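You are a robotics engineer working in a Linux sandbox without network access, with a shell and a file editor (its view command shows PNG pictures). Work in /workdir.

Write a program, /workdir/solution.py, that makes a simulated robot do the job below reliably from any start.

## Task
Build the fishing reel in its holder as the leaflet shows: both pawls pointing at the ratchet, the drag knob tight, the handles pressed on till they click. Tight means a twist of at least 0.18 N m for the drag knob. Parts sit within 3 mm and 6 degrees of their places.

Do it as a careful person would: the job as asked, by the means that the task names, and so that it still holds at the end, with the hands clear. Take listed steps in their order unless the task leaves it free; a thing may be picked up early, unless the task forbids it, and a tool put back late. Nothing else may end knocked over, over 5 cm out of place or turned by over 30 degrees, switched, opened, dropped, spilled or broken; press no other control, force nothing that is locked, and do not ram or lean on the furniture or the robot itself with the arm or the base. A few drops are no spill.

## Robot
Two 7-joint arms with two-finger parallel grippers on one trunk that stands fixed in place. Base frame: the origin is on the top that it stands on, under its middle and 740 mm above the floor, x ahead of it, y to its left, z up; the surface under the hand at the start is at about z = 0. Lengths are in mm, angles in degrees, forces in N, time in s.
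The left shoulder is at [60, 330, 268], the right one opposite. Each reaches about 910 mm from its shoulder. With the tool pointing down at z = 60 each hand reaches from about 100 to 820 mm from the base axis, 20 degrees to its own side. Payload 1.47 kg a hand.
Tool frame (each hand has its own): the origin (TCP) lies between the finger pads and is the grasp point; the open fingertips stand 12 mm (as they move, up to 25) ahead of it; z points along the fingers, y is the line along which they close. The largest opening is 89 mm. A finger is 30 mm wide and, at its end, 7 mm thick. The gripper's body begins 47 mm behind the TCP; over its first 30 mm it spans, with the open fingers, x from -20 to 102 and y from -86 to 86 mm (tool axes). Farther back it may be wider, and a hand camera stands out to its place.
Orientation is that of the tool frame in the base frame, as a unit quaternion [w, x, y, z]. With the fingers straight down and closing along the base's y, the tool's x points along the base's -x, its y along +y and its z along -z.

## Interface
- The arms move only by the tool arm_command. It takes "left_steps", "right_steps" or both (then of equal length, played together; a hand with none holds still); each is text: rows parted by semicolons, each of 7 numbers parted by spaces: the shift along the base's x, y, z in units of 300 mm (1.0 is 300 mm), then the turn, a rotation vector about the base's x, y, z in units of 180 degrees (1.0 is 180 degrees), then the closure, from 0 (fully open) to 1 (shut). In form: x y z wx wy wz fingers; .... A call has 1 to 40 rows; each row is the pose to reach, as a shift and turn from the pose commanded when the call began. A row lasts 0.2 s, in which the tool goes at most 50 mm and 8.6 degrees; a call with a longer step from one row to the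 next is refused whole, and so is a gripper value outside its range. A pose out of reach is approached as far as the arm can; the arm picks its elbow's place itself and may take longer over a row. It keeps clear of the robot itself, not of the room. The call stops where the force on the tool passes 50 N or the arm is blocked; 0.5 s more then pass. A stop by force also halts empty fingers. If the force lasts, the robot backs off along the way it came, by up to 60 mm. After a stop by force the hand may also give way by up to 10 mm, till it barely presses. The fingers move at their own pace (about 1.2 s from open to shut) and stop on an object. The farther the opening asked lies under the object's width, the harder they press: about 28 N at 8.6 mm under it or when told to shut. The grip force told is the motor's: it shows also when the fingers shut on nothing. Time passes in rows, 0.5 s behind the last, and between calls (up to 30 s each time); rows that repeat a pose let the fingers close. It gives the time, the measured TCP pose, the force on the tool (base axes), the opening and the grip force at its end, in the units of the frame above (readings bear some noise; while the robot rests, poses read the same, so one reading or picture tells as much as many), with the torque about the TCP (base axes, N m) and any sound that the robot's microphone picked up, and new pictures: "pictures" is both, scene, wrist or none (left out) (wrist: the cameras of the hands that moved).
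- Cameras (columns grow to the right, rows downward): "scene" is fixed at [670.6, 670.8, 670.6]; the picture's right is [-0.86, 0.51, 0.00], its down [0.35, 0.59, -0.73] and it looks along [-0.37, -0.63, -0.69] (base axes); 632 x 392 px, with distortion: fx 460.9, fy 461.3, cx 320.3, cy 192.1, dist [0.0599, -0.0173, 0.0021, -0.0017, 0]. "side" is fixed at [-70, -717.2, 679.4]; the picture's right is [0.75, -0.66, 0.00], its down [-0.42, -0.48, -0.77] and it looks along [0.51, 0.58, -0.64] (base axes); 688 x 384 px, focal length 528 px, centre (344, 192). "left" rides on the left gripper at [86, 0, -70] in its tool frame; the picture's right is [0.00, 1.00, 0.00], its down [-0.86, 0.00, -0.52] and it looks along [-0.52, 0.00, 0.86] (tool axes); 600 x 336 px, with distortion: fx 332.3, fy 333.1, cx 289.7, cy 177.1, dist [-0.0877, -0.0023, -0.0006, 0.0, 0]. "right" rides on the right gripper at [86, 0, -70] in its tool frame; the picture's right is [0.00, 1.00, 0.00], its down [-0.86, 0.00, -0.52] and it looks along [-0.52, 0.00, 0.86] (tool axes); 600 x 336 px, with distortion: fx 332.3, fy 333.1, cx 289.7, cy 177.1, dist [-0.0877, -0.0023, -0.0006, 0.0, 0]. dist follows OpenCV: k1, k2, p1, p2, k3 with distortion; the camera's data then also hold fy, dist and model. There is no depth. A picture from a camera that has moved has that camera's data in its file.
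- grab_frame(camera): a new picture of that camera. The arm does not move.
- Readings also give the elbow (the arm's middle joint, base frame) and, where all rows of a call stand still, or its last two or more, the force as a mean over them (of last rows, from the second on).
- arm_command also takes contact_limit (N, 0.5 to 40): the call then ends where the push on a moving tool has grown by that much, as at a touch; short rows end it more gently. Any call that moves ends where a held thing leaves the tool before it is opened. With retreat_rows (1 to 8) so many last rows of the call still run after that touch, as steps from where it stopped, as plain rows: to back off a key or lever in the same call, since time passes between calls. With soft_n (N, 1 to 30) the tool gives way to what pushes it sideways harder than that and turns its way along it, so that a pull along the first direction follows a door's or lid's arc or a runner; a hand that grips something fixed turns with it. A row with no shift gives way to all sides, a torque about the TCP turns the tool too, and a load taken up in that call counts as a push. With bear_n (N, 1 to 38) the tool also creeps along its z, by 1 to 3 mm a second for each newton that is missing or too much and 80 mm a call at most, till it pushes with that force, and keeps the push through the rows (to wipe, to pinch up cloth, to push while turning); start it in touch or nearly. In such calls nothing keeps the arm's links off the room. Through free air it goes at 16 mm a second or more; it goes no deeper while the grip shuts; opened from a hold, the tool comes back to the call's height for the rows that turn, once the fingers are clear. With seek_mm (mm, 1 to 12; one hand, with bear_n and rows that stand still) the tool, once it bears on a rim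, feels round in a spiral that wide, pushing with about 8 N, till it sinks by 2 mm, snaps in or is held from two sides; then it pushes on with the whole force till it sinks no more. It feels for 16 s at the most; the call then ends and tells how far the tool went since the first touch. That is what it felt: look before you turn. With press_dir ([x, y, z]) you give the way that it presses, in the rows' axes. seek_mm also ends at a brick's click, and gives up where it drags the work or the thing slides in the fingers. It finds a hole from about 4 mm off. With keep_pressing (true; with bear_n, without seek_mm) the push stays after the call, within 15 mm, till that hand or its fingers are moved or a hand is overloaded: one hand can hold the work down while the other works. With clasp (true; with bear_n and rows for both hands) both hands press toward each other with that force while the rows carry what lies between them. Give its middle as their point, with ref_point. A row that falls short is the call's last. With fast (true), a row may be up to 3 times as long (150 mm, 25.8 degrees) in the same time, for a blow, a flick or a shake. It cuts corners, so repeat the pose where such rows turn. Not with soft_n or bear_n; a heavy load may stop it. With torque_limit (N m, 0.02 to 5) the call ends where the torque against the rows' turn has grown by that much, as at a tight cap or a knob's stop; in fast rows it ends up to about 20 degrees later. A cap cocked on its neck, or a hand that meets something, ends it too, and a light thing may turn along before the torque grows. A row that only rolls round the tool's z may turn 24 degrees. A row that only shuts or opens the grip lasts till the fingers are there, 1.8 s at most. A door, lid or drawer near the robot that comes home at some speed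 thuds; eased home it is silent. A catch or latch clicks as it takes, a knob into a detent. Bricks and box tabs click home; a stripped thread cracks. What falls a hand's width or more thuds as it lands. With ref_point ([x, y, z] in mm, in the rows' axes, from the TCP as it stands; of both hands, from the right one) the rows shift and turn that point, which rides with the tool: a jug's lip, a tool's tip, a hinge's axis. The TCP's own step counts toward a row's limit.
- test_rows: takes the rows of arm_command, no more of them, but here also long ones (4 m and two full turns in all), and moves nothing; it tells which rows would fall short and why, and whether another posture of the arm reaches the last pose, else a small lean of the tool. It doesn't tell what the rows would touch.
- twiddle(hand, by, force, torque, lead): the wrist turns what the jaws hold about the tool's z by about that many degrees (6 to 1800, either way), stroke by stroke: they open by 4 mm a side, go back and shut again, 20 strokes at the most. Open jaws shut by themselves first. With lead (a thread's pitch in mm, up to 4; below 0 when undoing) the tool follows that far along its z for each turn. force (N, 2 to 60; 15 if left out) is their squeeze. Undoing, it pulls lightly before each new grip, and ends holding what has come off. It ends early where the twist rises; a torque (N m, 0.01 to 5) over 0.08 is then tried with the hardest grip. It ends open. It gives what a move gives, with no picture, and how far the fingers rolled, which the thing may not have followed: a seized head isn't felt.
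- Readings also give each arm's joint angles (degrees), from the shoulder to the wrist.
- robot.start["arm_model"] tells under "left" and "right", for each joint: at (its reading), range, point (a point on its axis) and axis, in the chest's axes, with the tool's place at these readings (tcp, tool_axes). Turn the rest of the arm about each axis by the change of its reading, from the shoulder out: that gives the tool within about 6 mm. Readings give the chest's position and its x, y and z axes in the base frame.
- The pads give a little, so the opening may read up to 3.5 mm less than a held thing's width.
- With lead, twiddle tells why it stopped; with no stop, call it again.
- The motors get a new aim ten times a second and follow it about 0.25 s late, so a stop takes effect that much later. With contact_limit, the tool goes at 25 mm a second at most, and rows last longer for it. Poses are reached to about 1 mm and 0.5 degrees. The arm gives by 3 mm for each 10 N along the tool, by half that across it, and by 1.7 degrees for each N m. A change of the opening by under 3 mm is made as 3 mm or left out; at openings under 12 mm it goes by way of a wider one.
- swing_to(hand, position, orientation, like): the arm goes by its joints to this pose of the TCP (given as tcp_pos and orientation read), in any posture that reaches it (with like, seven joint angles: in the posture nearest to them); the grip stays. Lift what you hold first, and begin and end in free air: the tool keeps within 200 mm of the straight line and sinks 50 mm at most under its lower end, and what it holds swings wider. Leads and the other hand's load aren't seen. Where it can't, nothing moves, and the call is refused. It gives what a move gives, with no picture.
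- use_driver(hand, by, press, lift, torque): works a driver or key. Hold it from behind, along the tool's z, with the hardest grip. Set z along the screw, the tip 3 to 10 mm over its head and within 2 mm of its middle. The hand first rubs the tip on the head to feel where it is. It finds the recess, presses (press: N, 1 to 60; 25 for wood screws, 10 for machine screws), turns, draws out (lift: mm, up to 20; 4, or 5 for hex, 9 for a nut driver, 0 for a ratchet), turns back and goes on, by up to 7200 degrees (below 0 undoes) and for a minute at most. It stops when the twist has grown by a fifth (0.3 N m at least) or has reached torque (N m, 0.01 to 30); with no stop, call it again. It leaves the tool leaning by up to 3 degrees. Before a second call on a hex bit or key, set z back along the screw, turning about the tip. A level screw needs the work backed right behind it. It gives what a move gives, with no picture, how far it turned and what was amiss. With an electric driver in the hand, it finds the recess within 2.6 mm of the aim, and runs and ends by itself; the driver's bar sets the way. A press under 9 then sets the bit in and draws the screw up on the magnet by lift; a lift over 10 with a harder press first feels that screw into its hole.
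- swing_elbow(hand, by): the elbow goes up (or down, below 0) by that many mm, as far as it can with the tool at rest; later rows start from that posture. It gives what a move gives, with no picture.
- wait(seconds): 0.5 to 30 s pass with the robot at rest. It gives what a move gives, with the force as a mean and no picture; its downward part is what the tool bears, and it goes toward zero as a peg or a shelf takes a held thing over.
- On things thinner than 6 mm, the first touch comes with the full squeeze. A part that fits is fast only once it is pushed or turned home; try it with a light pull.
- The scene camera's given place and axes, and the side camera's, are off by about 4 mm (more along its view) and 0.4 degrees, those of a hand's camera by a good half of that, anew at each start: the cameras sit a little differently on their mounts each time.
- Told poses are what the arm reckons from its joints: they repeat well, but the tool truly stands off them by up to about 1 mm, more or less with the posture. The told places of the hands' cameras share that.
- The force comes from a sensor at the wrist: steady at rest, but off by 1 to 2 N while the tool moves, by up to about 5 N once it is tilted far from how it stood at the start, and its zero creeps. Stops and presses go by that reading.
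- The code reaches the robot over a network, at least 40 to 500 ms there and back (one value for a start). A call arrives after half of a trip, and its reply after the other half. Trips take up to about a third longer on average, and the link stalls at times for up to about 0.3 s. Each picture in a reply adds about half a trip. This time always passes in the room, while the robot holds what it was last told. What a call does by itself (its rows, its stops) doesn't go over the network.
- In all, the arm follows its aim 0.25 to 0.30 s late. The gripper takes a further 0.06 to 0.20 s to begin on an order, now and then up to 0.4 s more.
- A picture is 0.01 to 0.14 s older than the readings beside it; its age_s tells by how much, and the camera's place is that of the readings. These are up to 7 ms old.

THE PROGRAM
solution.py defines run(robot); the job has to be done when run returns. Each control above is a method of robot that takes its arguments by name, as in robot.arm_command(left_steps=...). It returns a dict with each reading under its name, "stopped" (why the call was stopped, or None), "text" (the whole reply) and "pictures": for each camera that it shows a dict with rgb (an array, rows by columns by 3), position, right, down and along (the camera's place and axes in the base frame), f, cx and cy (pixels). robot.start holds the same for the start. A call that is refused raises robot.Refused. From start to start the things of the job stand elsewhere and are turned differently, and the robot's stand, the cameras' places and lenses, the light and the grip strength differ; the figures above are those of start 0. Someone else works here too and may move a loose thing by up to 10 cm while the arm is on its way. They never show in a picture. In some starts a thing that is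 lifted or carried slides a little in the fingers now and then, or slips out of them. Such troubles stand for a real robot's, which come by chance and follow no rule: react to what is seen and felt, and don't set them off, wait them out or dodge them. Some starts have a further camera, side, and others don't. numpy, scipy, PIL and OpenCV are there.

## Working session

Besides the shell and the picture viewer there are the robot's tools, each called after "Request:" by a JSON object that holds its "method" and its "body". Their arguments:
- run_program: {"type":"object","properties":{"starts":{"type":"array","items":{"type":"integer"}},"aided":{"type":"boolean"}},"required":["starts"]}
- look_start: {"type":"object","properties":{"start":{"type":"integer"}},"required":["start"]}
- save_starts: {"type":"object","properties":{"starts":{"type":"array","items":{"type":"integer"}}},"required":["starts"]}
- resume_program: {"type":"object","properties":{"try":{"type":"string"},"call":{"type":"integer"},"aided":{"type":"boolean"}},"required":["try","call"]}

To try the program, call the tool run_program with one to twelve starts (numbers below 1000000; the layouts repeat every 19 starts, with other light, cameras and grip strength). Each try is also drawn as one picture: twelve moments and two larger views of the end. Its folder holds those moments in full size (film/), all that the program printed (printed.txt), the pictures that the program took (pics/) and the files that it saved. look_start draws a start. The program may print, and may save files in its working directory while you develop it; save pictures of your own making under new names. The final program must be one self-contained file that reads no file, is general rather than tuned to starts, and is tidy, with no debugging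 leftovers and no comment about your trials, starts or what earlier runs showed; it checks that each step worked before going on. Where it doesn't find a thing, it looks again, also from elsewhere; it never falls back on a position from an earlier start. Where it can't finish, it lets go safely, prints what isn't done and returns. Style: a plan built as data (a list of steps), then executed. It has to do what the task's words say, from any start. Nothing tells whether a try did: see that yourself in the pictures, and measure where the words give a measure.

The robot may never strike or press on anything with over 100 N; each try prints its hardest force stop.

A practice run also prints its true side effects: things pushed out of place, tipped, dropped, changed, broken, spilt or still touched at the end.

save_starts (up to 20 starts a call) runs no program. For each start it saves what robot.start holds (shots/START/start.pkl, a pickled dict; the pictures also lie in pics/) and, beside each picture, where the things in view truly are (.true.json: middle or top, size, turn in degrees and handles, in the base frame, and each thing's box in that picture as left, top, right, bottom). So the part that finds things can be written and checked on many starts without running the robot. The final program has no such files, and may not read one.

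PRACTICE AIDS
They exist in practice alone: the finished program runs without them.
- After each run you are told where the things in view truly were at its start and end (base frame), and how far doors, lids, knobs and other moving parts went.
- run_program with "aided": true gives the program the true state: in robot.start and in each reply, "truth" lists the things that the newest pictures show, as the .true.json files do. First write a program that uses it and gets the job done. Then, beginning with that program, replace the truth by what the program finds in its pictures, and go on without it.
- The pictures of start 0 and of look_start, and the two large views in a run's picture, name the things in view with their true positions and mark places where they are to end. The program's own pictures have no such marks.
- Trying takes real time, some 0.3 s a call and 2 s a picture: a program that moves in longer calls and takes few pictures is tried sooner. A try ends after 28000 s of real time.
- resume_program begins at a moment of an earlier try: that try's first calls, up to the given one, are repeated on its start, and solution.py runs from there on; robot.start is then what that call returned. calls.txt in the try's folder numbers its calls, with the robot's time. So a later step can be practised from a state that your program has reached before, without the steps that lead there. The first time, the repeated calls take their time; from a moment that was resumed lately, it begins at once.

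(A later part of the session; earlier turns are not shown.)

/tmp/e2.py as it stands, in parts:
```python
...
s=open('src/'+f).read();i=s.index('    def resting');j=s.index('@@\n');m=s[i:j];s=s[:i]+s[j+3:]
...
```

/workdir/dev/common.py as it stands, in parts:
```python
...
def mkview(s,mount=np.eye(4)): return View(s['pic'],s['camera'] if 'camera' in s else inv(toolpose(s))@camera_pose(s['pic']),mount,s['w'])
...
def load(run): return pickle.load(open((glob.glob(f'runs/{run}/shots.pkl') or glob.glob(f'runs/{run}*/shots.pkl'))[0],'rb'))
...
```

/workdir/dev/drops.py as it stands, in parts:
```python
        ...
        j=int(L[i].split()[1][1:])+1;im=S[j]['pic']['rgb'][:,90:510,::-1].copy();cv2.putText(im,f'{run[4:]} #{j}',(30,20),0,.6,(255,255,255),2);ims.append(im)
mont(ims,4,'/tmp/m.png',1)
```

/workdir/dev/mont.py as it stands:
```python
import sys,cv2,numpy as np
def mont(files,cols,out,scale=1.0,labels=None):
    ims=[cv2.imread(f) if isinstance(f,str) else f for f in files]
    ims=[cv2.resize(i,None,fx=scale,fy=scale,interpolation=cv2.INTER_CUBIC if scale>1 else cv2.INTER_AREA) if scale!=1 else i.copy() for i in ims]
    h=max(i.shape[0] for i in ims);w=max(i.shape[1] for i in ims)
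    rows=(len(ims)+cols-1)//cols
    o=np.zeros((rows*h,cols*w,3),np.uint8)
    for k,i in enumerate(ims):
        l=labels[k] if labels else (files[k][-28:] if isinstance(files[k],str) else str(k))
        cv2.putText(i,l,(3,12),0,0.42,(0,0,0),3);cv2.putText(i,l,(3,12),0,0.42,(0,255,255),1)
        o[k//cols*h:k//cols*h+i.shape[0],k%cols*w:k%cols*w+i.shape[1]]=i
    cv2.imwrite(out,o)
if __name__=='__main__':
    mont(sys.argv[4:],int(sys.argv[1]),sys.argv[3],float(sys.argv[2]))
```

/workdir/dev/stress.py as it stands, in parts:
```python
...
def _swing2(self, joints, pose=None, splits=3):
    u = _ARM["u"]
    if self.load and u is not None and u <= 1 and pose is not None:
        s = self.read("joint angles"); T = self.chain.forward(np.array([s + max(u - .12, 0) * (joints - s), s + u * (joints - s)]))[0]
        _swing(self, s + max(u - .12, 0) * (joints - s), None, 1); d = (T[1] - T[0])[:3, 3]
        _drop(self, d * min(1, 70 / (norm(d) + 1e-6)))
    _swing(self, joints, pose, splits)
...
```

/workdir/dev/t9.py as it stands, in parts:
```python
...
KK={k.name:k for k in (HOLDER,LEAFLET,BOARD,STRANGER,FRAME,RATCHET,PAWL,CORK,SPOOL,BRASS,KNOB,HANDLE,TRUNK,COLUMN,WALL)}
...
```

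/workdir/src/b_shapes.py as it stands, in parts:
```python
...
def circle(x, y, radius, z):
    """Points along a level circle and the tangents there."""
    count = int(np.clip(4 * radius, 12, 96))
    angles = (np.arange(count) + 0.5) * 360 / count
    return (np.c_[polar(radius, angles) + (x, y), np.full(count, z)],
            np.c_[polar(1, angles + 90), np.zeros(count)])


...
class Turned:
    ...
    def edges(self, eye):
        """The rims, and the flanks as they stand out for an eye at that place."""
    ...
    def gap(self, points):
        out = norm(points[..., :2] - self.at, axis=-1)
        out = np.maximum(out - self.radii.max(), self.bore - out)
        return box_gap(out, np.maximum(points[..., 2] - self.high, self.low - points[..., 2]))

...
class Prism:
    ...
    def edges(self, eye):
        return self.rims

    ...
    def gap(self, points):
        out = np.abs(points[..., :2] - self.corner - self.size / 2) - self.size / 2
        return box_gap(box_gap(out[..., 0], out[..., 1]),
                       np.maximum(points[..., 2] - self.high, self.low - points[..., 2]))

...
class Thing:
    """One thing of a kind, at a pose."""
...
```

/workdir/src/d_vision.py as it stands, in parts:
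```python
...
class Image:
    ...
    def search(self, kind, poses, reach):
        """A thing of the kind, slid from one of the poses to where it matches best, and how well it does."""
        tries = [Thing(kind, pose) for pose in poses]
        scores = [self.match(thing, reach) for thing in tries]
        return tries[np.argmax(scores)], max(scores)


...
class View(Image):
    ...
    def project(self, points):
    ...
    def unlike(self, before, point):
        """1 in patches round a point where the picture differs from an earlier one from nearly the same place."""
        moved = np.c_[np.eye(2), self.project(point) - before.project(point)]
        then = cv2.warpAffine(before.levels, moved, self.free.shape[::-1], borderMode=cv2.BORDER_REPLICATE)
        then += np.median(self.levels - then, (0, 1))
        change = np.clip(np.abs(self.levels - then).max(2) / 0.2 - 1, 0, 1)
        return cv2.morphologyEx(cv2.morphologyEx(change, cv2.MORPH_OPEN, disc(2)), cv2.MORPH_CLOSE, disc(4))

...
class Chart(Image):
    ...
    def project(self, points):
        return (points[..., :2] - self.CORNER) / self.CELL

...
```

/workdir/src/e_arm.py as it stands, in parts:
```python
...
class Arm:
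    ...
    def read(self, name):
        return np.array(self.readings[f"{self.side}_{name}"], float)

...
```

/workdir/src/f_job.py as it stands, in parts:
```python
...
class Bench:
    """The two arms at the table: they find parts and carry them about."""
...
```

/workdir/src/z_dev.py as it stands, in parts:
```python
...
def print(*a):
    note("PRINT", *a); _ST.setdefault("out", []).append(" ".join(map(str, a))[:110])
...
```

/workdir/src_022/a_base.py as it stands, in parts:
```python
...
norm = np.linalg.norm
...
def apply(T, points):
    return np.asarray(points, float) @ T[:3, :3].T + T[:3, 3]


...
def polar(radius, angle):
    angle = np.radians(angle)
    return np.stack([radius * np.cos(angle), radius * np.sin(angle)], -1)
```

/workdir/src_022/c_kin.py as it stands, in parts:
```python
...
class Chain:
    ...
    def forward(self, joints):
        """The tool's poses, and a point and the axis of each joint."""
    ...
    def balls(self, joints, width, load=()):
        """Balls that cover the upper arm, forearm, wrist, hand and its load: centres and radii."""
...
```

```bash
cd /workdir && cat > dev/t23.py <<'EOF'
exec(open('dev/common.py').read())
import re
class R: start=pickle.load(open('shots/0/start.pkl','rb'))
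b=Bench(R);A={a.side:a for a in b.arms}
def arr(s): return np.array(s.split(),float)
seen=set()
for f in sorted(glob.glob('runs/02[0-3]*/log.txt')):
    for l in open(f):
        m=re.search(r'refused (\w+) \[(.*?)\] \[(.*?)\] (.*)',l)
        if not m: continue
        a=A[m[1]];s,g=arr(m[2]),arr(m[3]);key=(f,tuple(s.round(-1)))
        if key in seen: continue
        seen.add(key)
        J=np.linspace(s,g,9);c,r=a.chain.balls(J,40);T=a.chain.forward(J)[0]
        col=(a.column.gap(c)-r)[:,12:].min(1)
        up=(norm(c[:,12:,None]-c[:,None,:5],axis=3)-r[12:,None]-r[:5]).min((1,2))
        print(f[5:16],m[1][0],s.round().astype(int),g.round().astype(int),'col',col[[0,-1]].round(),col.min().round(),'up',up[[0,-1]].round(),up.min().round(),'z',T[[0,-1],2,3].round(),m[4][:22])
EOF
python3 dev/t23.py | cut -c1-190
```

```text
020_start0/ r [  84  -27  -35  149  161  -54 -115] [  57  -27  -22  135   83  -10 -101] col [ 80. 237.] 80.0 up [100. 228.] 100.0 z [162. 422.] it found no way there;
020_start0/ r [  70  -26  -29  142  124  -32 -110] [  57  -27  -22  135   83  -10 -101] col [157. 237.] 157.0 up [160. 228.] 160.0 z [255. 422.] it found no way there;
020_start0/ r [  59  -27  -23  135   82  -10 -100] [ 42  -2   0 135   0  46 -93] col [238. 298.] 238.0 up [227. 300.] 227.0 z [422. 135.] it found no way there;
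020_start10 l [ 43 -20 -13 156 166 -58 -20] [ 43 -22  -6 156  92  -2 -69] col [ 16. 147.] 16.0 up [ 47. 163.] 47.0 z [146. 201.] it found no way there;
020_start10 l [ 46 -21 -12 156 128 -30 -43] [ 43 -22  -6 156  92  -2 -69] col [ 94. 147.] 94.0 up [108. 163.] 108.0 z [153. 201.] it found no way there;
020_start10 l [ 44 -22  -7 156  92  -2 -69] [  42  -25    1  157   18   54 -118] col [147. 171.] 147.0 up [163. 216.] 163.0 z [202. 138.] it found no way there;
020_start12 r [  18  -30   20  155 -168  -54  100] [ 30 -16  10 145 -84  -4  71] col [ 39. 204.] 39.0 up [ 72. 208.] 72.0 z [161. 257.] it found no way there;
020_start12 r [  22  -24   16  150 -126  -30   85] [ 30 -16  10 145 -84  -4  71] col [118. 204.] 118.0 up [134. 208.] 134.0 z [200. 257.] it found no way there;
020_start12 r [ 28 -16  11 145 -86  -5  73] [ 42  -1   0 135   0  46  42] col [203. 312.] 203.0 up [207. 300.] 207.0 z [256. 135.] it found no way there;
020_start12 r [ -20   14    9  120 -106  -28   14] [-21  -3   7 124 -50  22  10] col [285. 342.] 285.0 up [215. 293.] 215.0 z [197. 305.] it found no way there;
020_start12 r [  64  -29  -40  153  157  -52 -107] [ 32 -22 -26 142  58  19 -76] col [ 73. 252.] 73.0 up [ 91. 256.] 91.0 z [144. 304.] it found no way there;
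020_start12 r [ 50 -26 -35 147 107 -18 -91] [ 32 -22 -26 142  58  19 -76] col [160. 252.] 160.0 up [168. 256.] 168.0 z [231. 304.] it found no way there;
020_start12 l [ 48  30  -4  92 -17  -1 -19] [ 69  71 -13  23 -12 103 -58] col [468. 545.] 468.0 up [273. 282.] 273.0 z [322. 139.] it found no way there;
020_start15 r [ 102  -38  -56  155  158  -61 -116] [ 80 -32 -28 156  74   1 -73] col [ 35. 167.] 35.0 up [ 66. 185.] 66.0 z [141. 258.] it found no way there;
020_start15 r [ 91 -35 -43 155 116 -30 -95] [ 80 -32 -28 156  74   1 -73] col [111. 167.] 111.0 up [123. 185.] 123.0 z [167. 258.] it found no way there;
020_start15 r [-46  17  64 140 -76 -26  21] [-16  -4  46 129 -67   9   5] col [235. 305.] 235.0 up [205. 269.] 205.0 z [214. 286.] it found no way there;
020_start16 l [102 -28 -30 155 162 -51 116] [ 76  -8 -15 137  81  -1 113] col [ 44. 248.] 44.0 up [ 81. 235.] 81.0 z [143. 261.] it found no way there;
020_start16 l [ 88 -18 -22 146 122 -26 115] [ 76  -8 -15 137  81  -1 113] col [145. 248.] 145.0 up [152. 235.] 152.0 z [198. 261.] it found no way there;
020_start16 r [ 40   8  21 131 135 -54  -3] [ 21   0  10 136  68  12  -1] col [199. 283.] 199.0 up [168. 259.] 168.0 z [163. 194.] it found no way there;
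020_start16 r [ 32   4  13 133 102 -21  -2] [ 21   0  10 136  68  12  -1] col [237. 283.] 237.0 up [206. 259.] 206.0 z [189. 194.] it found no way there;
020_start18 r [  19  -29   15  122 -112  -10   27] [ 50  11   0 120   0  49  36] col [261. 379.] 261.0 up [232. 320.] 232.0 z [533. 135.] it found no way there;
020_start18 r [ -42    2   23  133 -125  -40   36] [ -76   21   36  155 -153  -58   17] col [207.  19.] 19.0 up [176.  78.] 78.0 z [186. 136.] it found no way there;
020_start18 r [ -57   11   28  144 -139  -49   26] [ -76   21   36  155 -153  -58   17] col [137.  19.] 19.0 up [136.  78.] 78.0 z [117. 136.] it found no way there;
020_start18 r [ -64   16   29  150 -145  -54   20] [ -76   21   36  155 -153  -58   17] col [75. 19.] 19.0 up [114.  78.] 78.0 z [117. 136.] it found no way there;
020_start18 r [ -65   17   27  153 -148  -57   16] [ -76   21   36  155 -153  -58   17] col [46. 19.] 19.0 up [95. 78.] 78.0 z [125. 136.] it found no way there;
020_start18 r [ -65   14   28  153 -147  -60   17] [ -76   21   36  155 -153  -58   17] col [47. 19.] 19.0 up [92. 78.] 78.0 z [138. 136.] it found no way there;
020_start18 r [ -66   18   26  155 -150  -60   14] [ -76   21   36  155 -153  -58   17] col [27. 19.] 19.0 up [82. 78.] 78.0 z [136. 136.] it found no way there;
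020_start3/ r [ 10   8   2 128 -98 -58  -8] [ -9  -9   1 142 -48  10  -3] col [244. 265.] 244.0 up [183. 256.] 183.0 z [293. 227.] it found no way there;
020_start3/ r [ -59  -29   22  156 -166  -51  -63] [-11 -18  11 148 -83  -3 -65] col [ 22. 191.] 22.0 up [ 72. 200.] 72.0 z [146. 239.] it found no way there;
020_start3/ r [ -34  -23   16  152 -126  -27  -62] [-11 -18  11 148 -83  -3 -65] col [113. 191.] 113.0 up [128. 200.] 128.0 z [183. 239.] it found no way there;
020_start3/ r [-11 -18  11 148 -85  -3 -63] [ 37  -6   0 141   0  46 -67] col [190. 276.] 190.0 up [199. 288.] 199.0 z [239. 135.] it found no way there;
020_start7/ r [  34  -24   11  137 -115  -21   10] [ 19 -14   6 137 -56  31   7] col [190. 282.] 190.0 up [191. 278.] 191.0 z [341. 274.] it found no way there;
020_start8/ l [ 57   8   0 118   0  54 137] [ 74  58 -13  23  -8 125 141] col [343. 451.] 343.0 up [322. 186.] 186.0 z [166. 271.] it found no way there;
020_start8/ l [ 64  33  -4  70  -5  90 140] [ 74  58 -13  23  -8 125 141] col [445. 451.] 445.0 up [284. 186.] 186.0 z [228. 271.] it found no way there;
020_start8/ l [ 68  45  -5  47  -9 107 142] [ 74  58 -13  23  -8 125 141] col [460. 451.] 451.0 up [235. 186.] 186.0 z [252. 271.] it found no way there;
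020_start8/ l [ 70  51  -6  35 -10 116 142] [ 74  58 -13  23  -8 125 141] col [459. 451.] 451.0 up [209. 186.] 186.0 z [263. 271.] it found no way there;
020_start8/ l [  88  -37  -43  158  150  -56 -128] [ 72 -15 -21 140  75  -3   9] col [ 43. 235.] 43.0 up [ 75. 230.] 75.0 z [139. 287.] it found no way there;
020_start8/ l [ 78 -25 -31 149 114 -29 -60] [ 72 -15 -21 140  75  -3   9] col [139. 235.] 139.0 up [148. 230.] 148.0 z [213. 287.] it found no way there;
020_start8/ l [ 70 -14 -20 141  74  -3  11] [ 56   8   0 123   0  49 147] col [236. 319.] 236.0 up [230. 318.] 230.0 z [288. 135.] it found no way there;
020_start8/ r [  6 -29 -21 154 167 -54 -84] [ 23 -22 -11 151  84  -4 -89] col [ 40. 174.] 40.0 up [ 78. 189.] 78.0 z [162. 247.] it found no way there;
020_start8/ r [ 16 -26 -18 153 125 -30 -86] [ 23 -22 -11 151  84  -4 -89] col [108. 174.] 108.0 up [125. 189.] 125.0 z [194. 247.] it found no way there;
020_start8/ r [ 24 -22 -11 151  84  -4 -90] [ 41 -15   0 149   0  46 -94] col [174. 228.] 174.0 up [189. 257.] 189.0 z [248. 135.] it found no way there;
020_start9/ l [-46 -34  19 153 -83   2  82] [ -62  -24   35  145 -163  -56   52] col [165.  83.] 83.0 up [187. 112.] 112.0 z [300. 175.] it found no way there;
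022_start20 r [ -81   24   20  143 -157  -67   15] [-57 -27  21 140 -77  -9  -4] col [ 50. 226.] 50.0 up [ 73. 224.] 73.0 z [138. 391.] it found no way there;
022_start20 r [  7 -28 -28 155 164 -51 -38] [ 26 -19 -14 150  82  -3 -41] col [ 49. 188.] 49.0 up [ 79. 198.] 79.0 z [145. 237.] it found no way there;
022_start20 r [ 18 -24 -22 152 122 -27 -39] [ 26 -19 -14 150  82  -3 -41] col [116. 188.] 116.0 up [130. 198.] 130.0 z [182. 237.] it found no way there;
022_start20 r [ 26 -19 -14 150  82  -3 -41] [ 46 -10   0 144   0  46 -44] col [187. 269.] 187.0 up [198. 277.] 198.0 z [237. 135.] it found no way there;
022_start23 l [ 63 -29 -31 156 161 -51 -68] [ 55 -11 -16 141  81  -1 -55] col [ 41. 232.] 41.0 up [ 77. 227.] 77.0 z [139. 253.] it found no way there;
022_start23 l [ 59 -20 -23 148 121 -26 -62] [ 55 -11 -16 141  81  -1 -55] col [136. 232.] 136.0 up [146. 227.] 146.0 z [191. 253.] it found no way there;
022_start23 l [ 58 -11 -18 141  80  -1 -55] [ 48   7   0 125   0  48 -43] col [232. 359.] 232.0 up [227. 316.] 227.0 z [253. 135.] it found no way there;
022_start23 r [ -14  -27   31  150 -163  -54  103] [  16  -18   25  140 -100    1  106] col [ 73. 212.] 73.0 up [ 94. 214.] 94.0 z [162. 283.] it found no way there;
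022_start23 r [  -1  -23   29  145 -130  -27  104] [  16  -18   25  140 -100    1  106] col [138. 212.] 138.0 up [147. 214.] 147.0 z [200. 283.] it found no way there;
022_start23 r [  17  -18   23  140 -101    1  107] [ 42  -2   0 135   0  46 102] col [211. 299.] 211.0 up [214. 300.] 214.0 z [283. 135.] it found no way there;
022_start25 r [ -10  -30   52  146 -152  -57   11] [ 20 -10  26 133 -76  -4   1] col [ 88. 268.] 88.0 up [100. 245.] 100.0 z [162. 315.] it found no way there;
022_start25 r [   4  -20   40  139 -114  -31    6] [ 20 -10  26 133 -76  -4   1] col [182. 268.] 182.0 up [176. 245.] 176.0 z [241. 315.] it found no way there;
022_start25 r [ 19  -9  28 132 -78  -4   3] [ 50  11   0 120   0  49  -9] col [269. 372.] 269.0 up [244. 320.] 244.0 z [315. 135.] it found no way there;
022_start28 l [ 43   4   5 121 -82  -4  11] [  23  -21   10  151 -169  -59   26] col [317.  29.] 29.0 up [255.  54.] 54.0 z [297. 166.] it found no way there;
022_start28 l [  36   -8    4  136 -126  -31   19] [  23  -21   10  151 -169  -59   26] col [186.  29.] 29.0 up [175.  54.] 54.0 z [221. 166.] it found no way there;
022_start28 l [  31  -15    6  144 -148  -44   22] [  23  -21   10  151 -169  -59   26] col [132.  29.] 29.0 up [134.  54.] 54.0 z [179. 166.] it found no way there;
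022_start28 r [ 66 -26 -38 148 161 -54 -68] [ 57 -35 -23 144  83 -10 -68] col [ 72. 200.] 72.0 up [103. 208.] 103.0 z [161. 396.] it found no way there;
022_start28 r [ 61 -30 -30 146 123 -32 -69] [ 57 -35 -23 144  83 -10 -68] col [140. 200.] 140.0 up [149. 208.] 149.0 z [239. 396.] it found no way there;
022_start28 r [ 58 -35 -23 143  83 -10 -68] [ 53 -15   0 149   0  46 -68] col [201. 233.] 201.0 up [209. 257.] 209.0 z [395. 135.] it found no way there;
022_start28 r [  47  -39   18  147 -122   11  -12] [ 62 -84  17 155 -74  88 -38] col [153. 169.] 153.0 up [179. 206.] 179.0 z [388. 559.] it found no way there;
022_start28 l [  39   46   23   79   34   74 -117] [ 63  62   9  38  10 113  30] col [491. 470.] 470.0 up [326. 253.] 253.0 z [140. 139.] it found no way there;
022_start28 r [110 -33 -48 152 150 -55 -50] [ 83 -21 -24 147  75  -5 -49] col [ 67. 202.] 67.0 up [ 97. 208.] 97.0 z [145. 266.] it found no way there;
022_start28 r [ 95 -26 -36 149 115 -29 -52] [ 83 -21 -24 147  75  -5 -49] col [138. 202.] 138.0 up [146. 208.] 146.0 z [200. 266.] it found no way there;
022_start29 l [ 45 -20 -14 156 166 -58 -19] [ 48 -25  -8 159  72  -5  38] col [ 16. 150.] 16.0 up [ 47. 169.] 47.0 z [146. 223.] it found no way there;
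022_start29 l [ 45 -23 -10 158 120 -31   8] [ 48 -25  -8 159  72  -5  38] col [ 94. 150.] 94.0 up [110. 169.] 110.0 z [170. 223.] it found no way there;
022_start29 r [ 23  33  -6 113 163 -80 -16] [ -2   0 -10 117  84   4  -6] col [152. 331.] 152.0 up [117. 266.] 117.0 z [139. 365.] it found no way there;
022_start29 r [ 10  16  -7 115 123 -38 -11] [ -2   0 -10 117  84   4  -6] col [284. 331.] 284.0 up [202. 266.] 202.0 z [187. 365.] it found no way there;
022_start32 l [  80  -51    6  145 -122  -56   40] [ 99 -85  -3 143 -79 -52  43] col [135. 189.] 135.0 up [140. 169.] 140.0 z [392. 690.] it found no way there;
022_start32 l [ 137  -66    4  134 -169  -24  106] [ 99 -85  -3 143 -79 -52  43] col [177. 189.] 175.0 up [166. 169.] 163.0 z [554. 690.] it found no way there;
022_start32 l [112 -59 -34 147  97 -13 106] [ 85 -23 -17 132  48  18 112] col [167. 301.] 167.0 up [183. 282.] 183.0 z [425. 426.] it found no way there;
022_start32 r [ -34  -25   36  148 -162  -54 -115] [  27  -33   18  152  -68    9 -108] col [ 72. 190.] 72.0 up [104. 212.] 104.0 z [161. 321.] it found no way there;
022_start32 r [  -3  -29   27  150 -117  -22 -110] [  27  -33   18  152  -68    9 -108] col [133. 190.] 133.0 up [149. 212.] 149.0 z [228. 321.] it found no way there;
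022_start33 l [ 71 -34 -44 155 152 -54  -6] [ 62 -15 -22 142  76  -3 -21] col [ 50. 227.] 50.0 up [ 81. 224.] 81.0 z [139. 273.] it found no way there;
022_start33 l [ 66 -24 -33 148 115 -28 -14] [ 62 -15 -22 142  76  -3 -21] col [142. 227.] 142.0 up [150. 224.] 150.0 z [204. 273.] it found no way there;
022_start36 r [  98   28 -123  146 -150  -54  -77] [ 65  -3 -55 131 -35  -9 -57] col [ 75. 308.] 75.0 up [112. 258.] 112.0 z [146. 338.] it found no way there;
022_start36 r [ 81  11 -88 138 -93 -30 -67] [ 65  -3 -55 131 -35  -9 -57] col [219. 308.] 219.0 up [193. 258.] 193.0 z [179. 338.] it found no way there;
022_start37 r [  17  -29   15  122 -112  -10   12] [ 50  11   0 119   0  49  21] col [262. 375.] 262.0 up [232. 320.] 232.0 z [533. 135.] it found no way there;
022_start37 r [ -49    2   31  132 -125  -40   36] [ -75   21   36  155 -153  -58   17] col [207.  21.] 21.0 up [176.  79.] 79.0 z [190. 136.] it found no way there;
022_start37 r [ -58   11   29  144 -138  -49   25] [ -75   21   36  155 -153  -58   17] col [139.  21.] 21.0 up [136.  79.] 79.0 z [121. 136.] it found no way there;
022_start37 r [ -64   15   29  150 -144  -54   20] [ -75   21   36  155 -153  -58   17] col [77. 21.] 21.0 up [114.  79.] 79.0 z [119. 136.] it found no way there;
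022_start37 r [ -65   17   28  153 -147  -57   16] [ -75   21   36  155 -153  -58   17] col [47. 21.] 21.0 up [95. 79.] 79.0 z [125. 136.] it found no way there;
022_start37 r [  -5  -30   29  157 -162  -50   86] [ 15 -24  15 154 -81  -2  99] col [ 40. 166.] 40.0 up [ 72. 182.] 72.0 z [137. 229.] it found no way there;
022_start37 r [   2  -28   25  156 -119  -27   91] [ 15 -24  15 154 -81  -2  99] col [100. 166.] 100.0 up [116. 182.] 116.0 z [172. 229.] it found no way there;
022_start37 r [ 23   3   6 121  85 -29 -10] [ 20 -13   0 146   0  78   0] col [291. 148.] 148.0 up [224. 182.] 182.0 z [350. 139.] it found no way there;
023_start42 l [ -28  -29   33  156 -160  -51   54] [  6 -10  19 138 -92  -7  15] col [ 42. 227.] 42.0 up [ 78. 219.] 78.0 z [138. 259.] it found no way there;
023_start42 l [-10 -34  18 161 -91  -6  62] [  4 -39   7 165 -34  32  72] col [120. 156.] 120.0 up [142. 189.] 142.0 z [225. 200.] it found no way there;
023_start45 r [  26   -7    0  135  -11   48 -118] [ 56  67  -4  23  -2  98 -36] col [294. 573.] 294.0 up [301. 295.] 295.0 z [181. 163.] it found no way there;
023_start45 r [ 39  30   1  79  -8  73 -76] [ 56  67  -4  23  -2  98 -36] col [489. 573.] 489.0 up [327. 295.] 295.0 z [214. 163.] it found no way there;
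023_start45 r [ 47  48  -1  51  -6  86 -56] [ 56  67  -4  23  -2  98 -36] col [548. 573.] 548.0 up [324. 295.] 295.0 z [197. 163.] it found no way there;
023_start45 r [ 51  57  -1  38  -5  91 -46] [ 56  67  -4  23  -2  98 -36] col [567. 573.] 567.0 up [316. 295.] 295.0 z [181. 163.] it found no way there;
023_start48 l [-10 -26   6 159 -83  13  12] [ -29  -16   15  155 -166  -57   20] col [151.  20.] 20.0 up [171.  52.] 52.0 z [200. 138.] it found no way there;
023_start48 l [ -21  -22   12  158 -123  -22   15] [ -29  -16   15  155 -166  -57   20] col [95. 20.] 20.0 up [110.  52.] 52.0 z [148. 138.] it found no way there;
023_start48 l [ -27  -19   15  157 -144  -40   16] [ -29  -16   15  155 -166  -57   20] col [78. 20.] 20.0 up [91. 52.] 52.0 z [127. 138.] it found no way there;
023_start48 l [ 43 -19 -14 155 167 -58 -24] [ 46 -24  -9 158  86 -13  26] col [ 22. 136.] 22.0 up [ 51. 153.] 51.0 z [147. 214.] it found no way there;
023_start48 l [ 16 -26  -6 159  99  -5 -66] [  -1  -32   -4  161   45   38 -106] col [124. 175.] 124.0 up [144. 202.] 144.0 z [201. 193.] it found no way there;
```

```bash
cd /workdir && sed -i 's/(joints - s), None, 1); d =/(joints - s), None, 3); d =/' dev/stress.py && cat dev/t9.py | head -12; for k in 40 43 45 49 55 52; do echo == $k; grep -n "DROP\|recognise" runs/023_start$k/log.txt | grep -A2 DROP | cut -c1-150 | head -8; done; ls runs/023_start40 runs/023_start40/* | head -20
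```

```text
exec(open('dev/common.py').read())
KK={k.name:k for k in (HOLDER,LEAFLET,BOARD,STRANGER,FRAME,RATCHET,PAWL,CORK,SPOOL,BRASS,KNOB,HANDLE,TRUNK,COLUMN,WALL)}
def bench_at(k,s):
    class R: start=pickle.load(open(f'shots/{k}/start.pkl','rb'))
    b=Bench(R);room=b.room
    for n,p in s['things'][3:]: room.furniture.append(Thing(KK[n],p))
    return b
if __name__=='__main__':
  for k,i,pt in ((4,25,(-87.89,-104.57,16)),(0,25,(-78.59,-251.61,16))):
    s=load(f'013_start{k}')[i];b=bench_at(k,s);print(s['J'],s['p'])
    for arm in b.arms:
        tools=[eyeing(np.array(pt),240,h,l) for l in (-10,-31,10,28) for h in range(0,360,30)]
== 40
49: 143.4 #24 c102 DROP frame [362.97  82.63 127.73] [  8.95 -23.68 -12.25]
58: 155.3 #26 c113 recognise [363.13  69.72  15.15] [[frame[365.70 77.89 15.15 y18.7 t0.0] 0.12] [frame[371.79 74.13 28.46 y19.8 t10.4] 0.07]] 0.40
75: 208.4 #37 c150 recognise [ 285.  -132.5    0. ] [[spool[284.75 -129.38 0.00 y75.0 t0.0] 0.69] [frame[279.43 -130.42 -0.00 y-26.2 t0.0] 0.19] [fram
== 43
49: 146.4 #24 c103 DROP frame [296.95 152.31 133.8 ] [ 17.05 -17.58  -4.3 ]
61: 167.4 #26 c117 recognise [315.82 140.25  14.89] [[frame[311.04 154.25 14.89 y-65.7 t0.0] 0.11] [frame[314.84 143.15 30.93 y76.1 t16.6] 0.03]] 0.35
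78: 220.6 #37 c154 recognise [ 395. -115.    0.] [[spool[395.27 -115.62 0.00 y120.4 t0.0] 0.74] [frame[394.40 -120.92 0.00 y-78.9 t0.0] 0.21] [frame[3
== 45
48: 148.8 #24 c101 DROP frame [307.96 -31.74 142.18] [ 35.42 -11.16 -14.8 ]
73: 213.2 #37 c149 recognise [ 500.  -187.5    0. ] [[spool[496.46 -184.95 0.00 y-8.4 t0.0] 0.76] [frame[501.50 -185.87 0.00 y6.2 t0.0] 0.19] [frame[5
75: 224.2 #38 c153 recognise [465. 170.   0.] [[spool[463.64 169.70 0.00 y68.3 t0.0] 0.05] [frame[465.04 162.76 -0.00 y25.0 t0.0] 0.05] [frame[463.03 
== 49
177: 478.6 #81 c318 DROP frame [ 374.71 -150.22  145.92] [ 0.  0. -2.]
186: 490.5 #83 c329 recognise [ 356.56 -157.85   14.59] [[frame[351.89 -166.32 14.59 y-110.2 t0.0] 0.18] [frame[359.89 -164.43 22.43 y70.2 t9.3] 0.08]
203: 543.5 #94 c366 recognise [ 380.  -522.5    0. ] [[spool[380.47 -517.20 0.00 y69.3 t0.0] 0.66] [frame[377.09 -512.82 0.00 y-11.1 t0.0] 0.21] [fram
== 55
50: 155.7 #25 c106 DROP frame [374.38 -48.44 150.4 ] [ 0.  0. -2.]
63: 178.2 #27 c120 recognise [374.67 -54.72  14.58] [[frame[378.13 -61.81 14.58 y158.7 t0.0] 0.16] [frame[385.88 -57.58 29.25 y159.3 t11.9] 0.08]] 0.3
80: 234.2 #38 c157 recognise [ 377.5 -227.5    0. ] [[spool[379.25 -226.44 0.00 y33.4 t0.0] 0.78] [frame[375.91 -230.44 0.00 y-105.5 t0.0] 0.21] [fram
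== 52
79: 235.2 #35 c155 DROP ratchet [353.15  58.35 117.59] [-21.52 -49.    -7.03]
90: 247.3 #37 c166 recognise [347.17  40.14  20.06] [[ratchet[345.33 46.33 20.06 y6.9 t0.0] 0.30] [ratchet[346.19 44.98 33.06 y-170.3 t180.0] 0.29] [r
91: 247.3 #37 c166 recognise [346.69  40.98  15.06] [[ratchet[345.78 45.97 28.06 y-173.0 t180.0] 0.28] [ratchet[344.70 47.11 15.06 y6.3 t0.0] 0.28] [r
runs/023_start40/calls.txt
runs/023_start40/film.png
runs/023_start40/log.txt
runs/023_start40/printed.txt
runs/023_start40/shots.pkl
runs/023_start40/solution.py

runs/023_start40:
calls.txt
film
film.png
log.txt
pics
printed.txt
shots.pkl
solution.py

runs/023_start40/film:
00_0s.png
01_55s.png
```

```bash
cd /workdir && cat > dev/t24.py <<'EOF'
exec(open('dev/t9.py').read().split("if __name__")[0])
CASES=[('023_start40',26),('023_start43',26),('023_start45',26),('023_start49',83),('023_start55',27),('023_start52',37)]
def before_of(S,i,kind):
    J=np.array(S[i]['J']);n=len(S[i]['reel'])
    c=[j for j in range(i) if S[j]['side']==S[i]['side'] and np.abs(np.array(S[j]['J'])-J).max()<4 and not S[j]['load']]
    c2=[j for j in range(i) if np.abs(np.array(S[j]['p'])-S[i]['p']).max()<6 and not S[j]['load'] and S[j]['w']>80]
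    return c2
if __name__=='__main__':
    ims=[]
    for run,i in CASES:
        S=load(run);c=before_of(S,i,0);print(run,i,c,S[i]['side'],[S[j]['side'] for j in c])
        v=mkview(S[i],S[i]['mount']);j=c[0] if len(S[i]['reel'])==1 else [j for j in c if len(S[j]['reel'])>=1][1]
        b=mkview(S[j],S[j]['mount']);reel=[Thing(KK[n],p) for n,p in S[i]['reel']]
        m=v.unlike(b,reel[-1].middle)*v.free
        im=v.image[...,::-1].astype(np.uint8).copy()
        cs,_=cv2.findContours((m>.5).astype(np.uint8),cv2.RETR_LIST,cv2.CHAIN_APPROX_SIMPLE);cv2.drawContours(im,cs,-1,(0,255,0),1)
        cv2.putText(im,f'{run[4:]} #{i}',(30,20),0,.6,(255,255,255),2);ims.append(im)
    mont(ims,2,'/tmp/m.png',1)
EOF
python3 dev/t24.py
```

```text
023_start40 26 [20, 25] left ['left', 'left']
023_start43 26 [20, 25] left ['left', 'right']
023_start45 26 [20, 25] left ['left', 'left']
023_start49 83 [19, 63, 64, 82] left ['left', 'left', 'left', 'left']
023_start55 27 [20, 26] left ['left', 'right']
023_start52 37 [20, 27, 36] left ['left', 'left', 'left']
```

View /tmp/m.png

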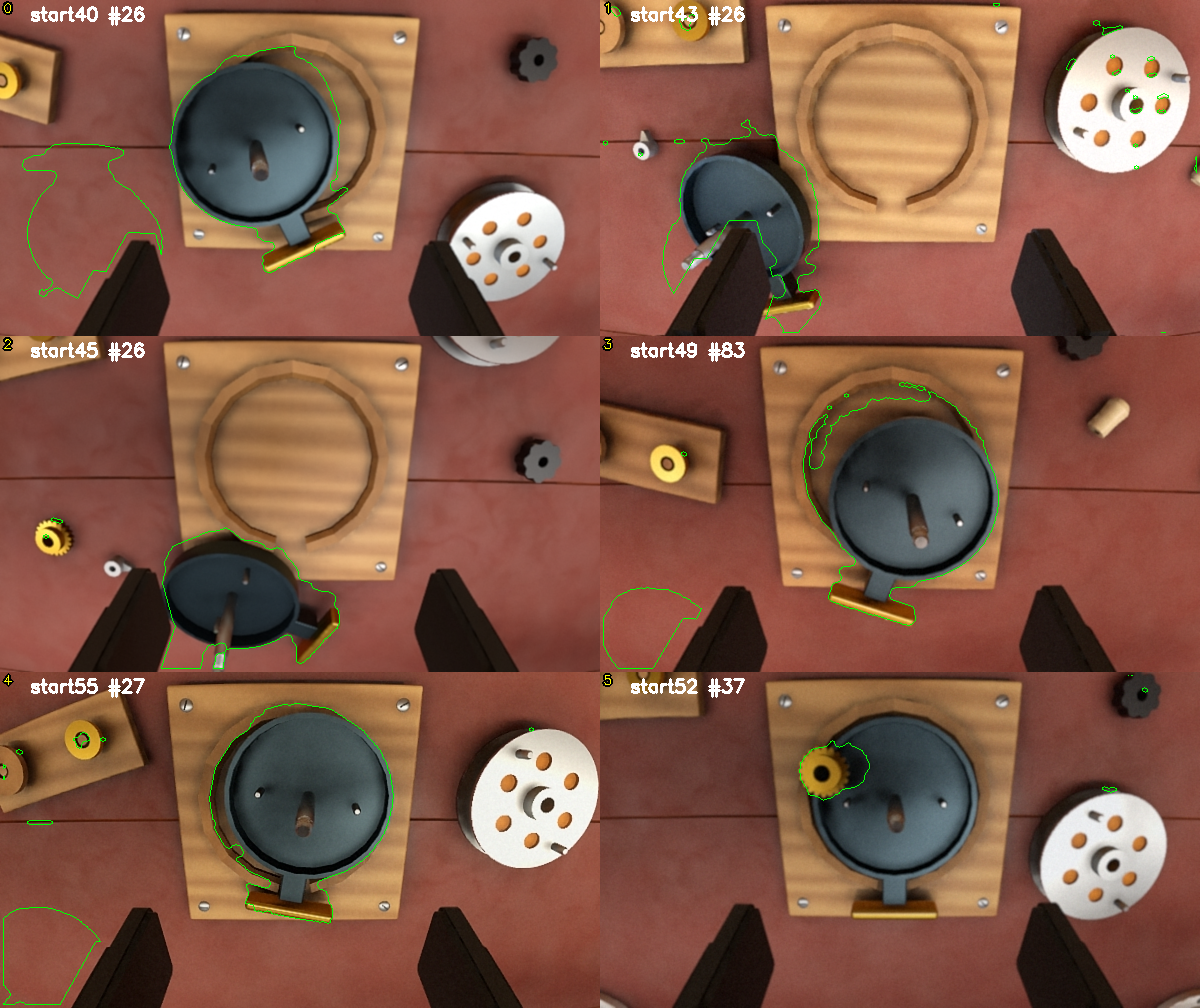

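```bash
cd /workdir && for f in runs/01[3-9]*/log.txt runs/02[0-2]*/log.txt; do grep -B1 "PRINT.*slipped" $f | grep -v "^--" | paste - - | sed -E 's/ +/ /g' | awk -v f=${f:5:12} '{print f, $0}' | sed -E 's/PRINT put the ([a-z ]*) on the.*/=> \1/' | cut -c1-210; done
```

```text
016_start14/  194.4 #33 c114 reply left stopped (left hand): the held thing left the tool; the commanded pose is now the measured one {'heard': 'thud'} [372.80 203.10 157.70]	 194.4 #33 c114 => ratchet
020_start10/  323.3 #41 c188 reply left stopped in row 7 (left hand): the held thing left the tool; the commanded pose is now the measured one {'heard': 'thud'} [238.40 98.70 116.80]	 323.3 #41 c188 => pawl
020_start10/  783.0 #83 c485 reply left stopped (left hand): the held thing left the tool; the commanded pose is now the measured one {'heard': 'thud'} [330.50 120.90 144.40]	 783.0 #83 c485 => pawl
020_start6/l  277.5 #37 c163 reply left stopped in row 4 (left hand): the held thing left the tool; the commanded pose is now the measured one {} [376.00 49.80 102.20]	 277.5 #37 c163 => ratchet
022_start21/  143.7 #22 c95 	 143.7 #22 c95 => frame
022_start21/  927.2 #106 c545 	 927.2 #106 c545 => handle
022_start21/ 1067.8 #127 c632 	1067.8 #127 c632 => handle
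022_start21/ 1275.4 #154 c764 	1275.4 #154 c764 => handle
022_start28/  402.9 #50 c252 	 402.9 #50 c252 => pawl
022_start28/  509.0 #63 c316 	 509.0 #63 c316 => pawl
022_start33/  477.0 #60 c277 	 477.0 #60 c277 => cork washer
022_start37/  891.8 #88 c490 	 891.8 #88 c490 => handle
022_start37/  993.4 #103 c550 	 993.4 #103 c550 => handle
```

```bash
cd /workdir && for f in runs/022*/log.txt; do grep -B2 "PRINT.*slipped" $f | grep -v "^--" | grep -v PRINT | sed -E 's/ +/ /g' | awk -v f=${f:5:11} '{print f, $0}' | cut -c1-190; done; grep -c . runs/022*/log.txt | head -0; grep "slid\|load " runs/022_start21/log.txt | awk '{print}' | cut -c1-150 | head -30
```

```text
022_start21  143.7 #22 c95 reply left stopped in row 8 (left hand): the held thing left the tool; the commanded pose is now the measured one {} [272.40 221.60 162.90]
022_start21  143.7 #22 c95 
022_start21  927.2 #106 c545 reply right stopped (right hand): the held thing left the tool; the commanded pose is now the measured one {'heard': 'thud'} [359.50 20.00 198.80]
022_start21  927.2 #106 c545 
022_start21 1067.8 #127 c632 reply right stopped (right hand): the held thing left the tool; the commanded pose is now the measured one {'heard': 'thud'} [545.60 -383.30 229.20]
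022_start21 1067.8 #127 c632 
022_start21 1275.4 #154 c764 reply right stopped in row 6 (right hand): the held thing left the tool; the commanded pose is now the measured one {} [394.80 -142.80 108.80]
022_start21 1275.4 #154 c764 
022_start28  402.9 #50 c252 reply left stopped in row 6 (left hand): the held thing left the tool; the commanded pose is now the measured one {} [274.30 -80.60 145.30]
022_start28  402.9 #50 c252 
022_start28  509.0 #63 c316 reply left stopped (left hand): the held thing left the tool; the commanded pose is now the measured one {'heard': 'thud'} [242.80 34.00 165.00]
022_start28  509.0 #63 c316 
022_start33  477.0 #60 c277 reply left stopped (left hand): the held thing left the tool; the commanded pose is now the measured one {} [334.50 10.90 135.70]
022_start33  477.0 #60 c277 
022_start37  891.8 #88 c490 reply right stopped (right hand): the held thing left the tool; the commanded pose is now the measured one {} [355.70 -183.80 132.90]
022_start37  891.8 #88 c490 
022_start37  993.4 #103 c550 reply left stopped in row 7 (left hand): the held thing left the tool; the commanded pose is now the measured one {} [261.10 -259.40 121.00]
022_start37  993.4 #103 c550 
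 229.6 #37 c150 load frame[270.34 220.48 109.78 y89.1 t0.3] 0.66 0.68 [ 0.3 -0.3  0.  -0.   0.6] [ 0.4 -0.3 -0.   0.3  0.1]
 235.4 #38 c153 load frame[373.85 49.08 110.06 y-90.1 t0.2] 0.67 0.68 [-0.  -0.   0.1  0.  -0.4] [ 0.1 -0.   0.1  0.2 -0.4]
 240.8 #39 c156 load frame[374.56 49.22 29.85 y-90.1 t0.2] 0.68 0.69 [ 0.  -0.1  0.   0.   0. ] [ 0.1 -0.  -0.1  0.2  0. ]
 300.9 #47 c196 load ratchet[325.09 433.59 109.47 y5.2 t0.4] 0.65 0.66 [ 0.3 -0.1  0.1 -0.   0.1] [ 0.3 -0.1  0.2  0.7  0.3]
 304.4 #48 c199 load ratchet[374.81 46.24 109.51 y-60.1 t0.3] 0.42 0.58 [1.7 0.  0.1 0.  0.2] [ 0.4 -0.1  2.4  1.3  1. ]
 307.2 #49 c202 load ratchet[375.01 47.72 94.92 y-59.1 t0.2] 0.61 0.61 [-0.  -0.   0.   0.  -0.8] [-0.2 -0.   0.2 -0.  -1.1]
 356.9 #53 c228 load pawl[265.88 350.15 110.15 y46.0 t0.3] 0.72 0.74 [ 0.2 -0.2  0.1 -0.   0.4] [-0.4 -0.2  0.7 -0.2  0.5]
 361.0 #54 c231 load pawl[374.73 16.19 109.75 y89.8 t0.4] 0.74 0.75 [ 0.   0.   0.  -0.   0.1] [-0.3  0.   0.4 -0.2  0. ]
 366.0 #55 c234 load pawl[374.81 16.40 40.01 y89.8 t0.3] 0.24 0.25 [ 0.2 -0.1  0.   0.   0. ] [ 0.1 -0.1  0.1 -0.  -0. ]
 407.2 #59 c258 load pawl[399.16 393.20 109.90 y14.4 t0.4] 0.87 0.90 [ 0.  -0.1  0.1  0.  -0.3] [-0.5 -0.1  0.6  0.2 -0.4]
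 410.8 #60 c261 load pawl[373.03 79.87 110.14 y-89.8 t0.5] 0.76 0.77 [ 0.  -0.   0.   0.   0.1] [-0.3 -0.   0.3 -0.4  0.1]
 415.7 #61 c264 load pawl[374.23 79.02 39.88 y-89.8 t0.3] 0.14 0.18 [ 0.1  0.1  0.  -0.   0. ] [-0.   0.1 -0.2 -0.1 -0. ]
 453.1 #66 c290 load cork washer[435.16 323.60 110.50 y73.3 t0.3] 0.87 0.88 [-0.1 -0.1  0.1  0.  -0. ] [-0.4 -0.1  0.3 -0.1 -0. ]
 457.0 #67 c293 load cork washer[374.59 49.41 110.62 y30.3 t0.2] 0.91 0.91 [ 0. -0.  0. -0.  0.] [-0.1 -0.   0.2 -0.   0. ]
 460.7 #68 c296 load cork washer[374.86 47.83 95.11 y30.3 t0.2] 0.91 0.91 [-0. -0.  0. -0.  0.] [ 0.  -0.  -0.   0.1 -0. ]
 518.5 #73 c325 load spool[285.05 -130.48 109.42 y74.6 t0.2] 0.79 0.80 [-0.3 -0.2  0.4 -0.   0.3] [-0.3 -0.2  0.6  0.   0.3]
 522.6 #74 c328 load spool[374.03 46.51 109.98 y89.9 t0.3] 0.76 0.76 [-0.1 -0.   0.1  0.   0. ] [-0.1 -0.   0.1  0.   0. ]
 526.5 #75 c331 load spool[374.52 47.51 94.86 y89.9 t0.3] 0.77 0.77 [-0.  0.  0.  0.  0.] [ 0.  -0.   0.   0.1  0. ]
 572.2 #79 c356 load brass washer[414.65 256.81 111.12 y73.3 t0.3] 0.93 0.95 [ 0.1 -0.1  0.1 -0.   0. ] [-0.4 -0.1  0.5 -0.3  0. ]
 575.3 #80 c359 load brass washer[374.49 48.01 110.93 y45.3 t0.2] 0.80 0.84 [-0.1 -0.   0.1 -0.  -0. ] [-0.3 -0.1  0.4  0.5 -0. ]
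 578.2 #81 c362 load brass washer[374.52 47.88 94.77 y45.3 t0.2] 0.81 0.83 [-0.1 -0.   0.1  0.  -0. ] [-0.3 -0.   0.4  0.4 -0. ]
 621.4 #85 c387 load drag knob[432.42 -126.21 110.15 y12.6 t0.3] 0.89 0.91 [ 0.1 -0.2  0.   0.  -0.1] [-0.4 -0.2  0.4 -0.5 -0.1]
 625.1 #86 c390 load drag knob[374.57 46.74 110.12 y30.3 t0.3] 0.87 0.89 [-0. -0.  0.  0. -0.] [-0.5  0.   0.4 -0.5 -0.1]
 628.9 #87 c393 load drag knob[374.77 48.14 94.24 y30.4 t0.3] 0.87 0.88 [ 0.   0.   0.  -0.  -0.1] [-0.3  0.   0.2 -0.4 -0.2]
 795.5 #92 c470 load handle[547.86 -230.34 117.55 y115.8 t88.2] 0.75 0.80 [ 0.2 -0.2  0.   0.   0. ] [-0.1 -0.1  0.7  0.6  0. ]
 799.1 #93 c473 load handle[425.26 -171.90 117.54 y115.8 t88.2] 0.78 0.83 [-0. -0.  0.  0. -0.] [-0.3  0.   0.6  0.5 -0. ]
 836.1 #96 c493 load handle[340.20 -381.89 117.12 y122.7 t88.1] 0.57 0.59 [-0.1 -0.3  0.  -0.   0. ] [-0.4 -0.3  0.4  0.3  0. ]
 841.6 #97 c497 load handle[340.26 -300.28 109.80 y-158.2 t0.3] 0.71 0.74 [-0.2 -0.   0.   0.  -0. ] [-0.3 -0.   0.3  0.8 -0. ]
 885.5 #101 c520 load handle[427.72 -171.79 117.86 y119.6 t88.1] 0.61 0.64 [-0.4  0.   0.  -0.  -0. ] [-0.8  0.   0.5 -0.3 -0. ]
 891.0 #102 c523 load handle[340.65 -159.29 109.95 y-158.5 t0.1] 0.68 0.64 [-0.2 -0.4  0.   0.   0. ] [-0.1 -0.3  0.9  3.7  0. ]
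```

```bash
cd /workdir && cp -r src src_023 && cat > dev/t25.py <<'EOF'
exec(open('dev/t9.py').read().split("if __name__")[0])
def responses(v,known):
    for t in known:
        P,_=v.edges(t,known)
        t._px=v.project(apply(t.pose,P))
    for t in known:
        for u in t._px: cv2.circle(v.free,tuple(np.round(u).astype(int)),2,0,-1)
    sm=cv2.GaussianBlur(v.image,(0,0),.8)
    gx,gy=[cv2.Sobel(sm,cv2.CV_32F,*d,scale=1/8) for d in((1,0),(0,1))]
    sl=np.array([norm(gx*c+gy*s,axis=2) for c,s in polar(1,np.arange(0,180,22.5))],np.float32)
    top=sl.max(0);st=np.clip((top/(sm.mean(2)+30)-.025)/.09,0,1)*v.free
    return st,sl/(top+1e-6)
if __name__=='__main__':
    ims=[]
    for run,i in [('023_start40',26),('023_start52',37),('022_start33',61),('022_start21',107)]:
        S=load(run);v=mkview(S[i],S[i]['mount']);reel=[Thing(KK[n],p) for n,p in S[i]['reel']]
        st,_=responses(v,reel)
        ims+=[v.image[...,::-1].astype(np.uint8),np.dstack([(st*255).astype(np.uint8)]*3)]
    mont(ims,2,'/tmp/m.png',1)
EOF
python3 dev/t25.py
```

```text
(no output)
```

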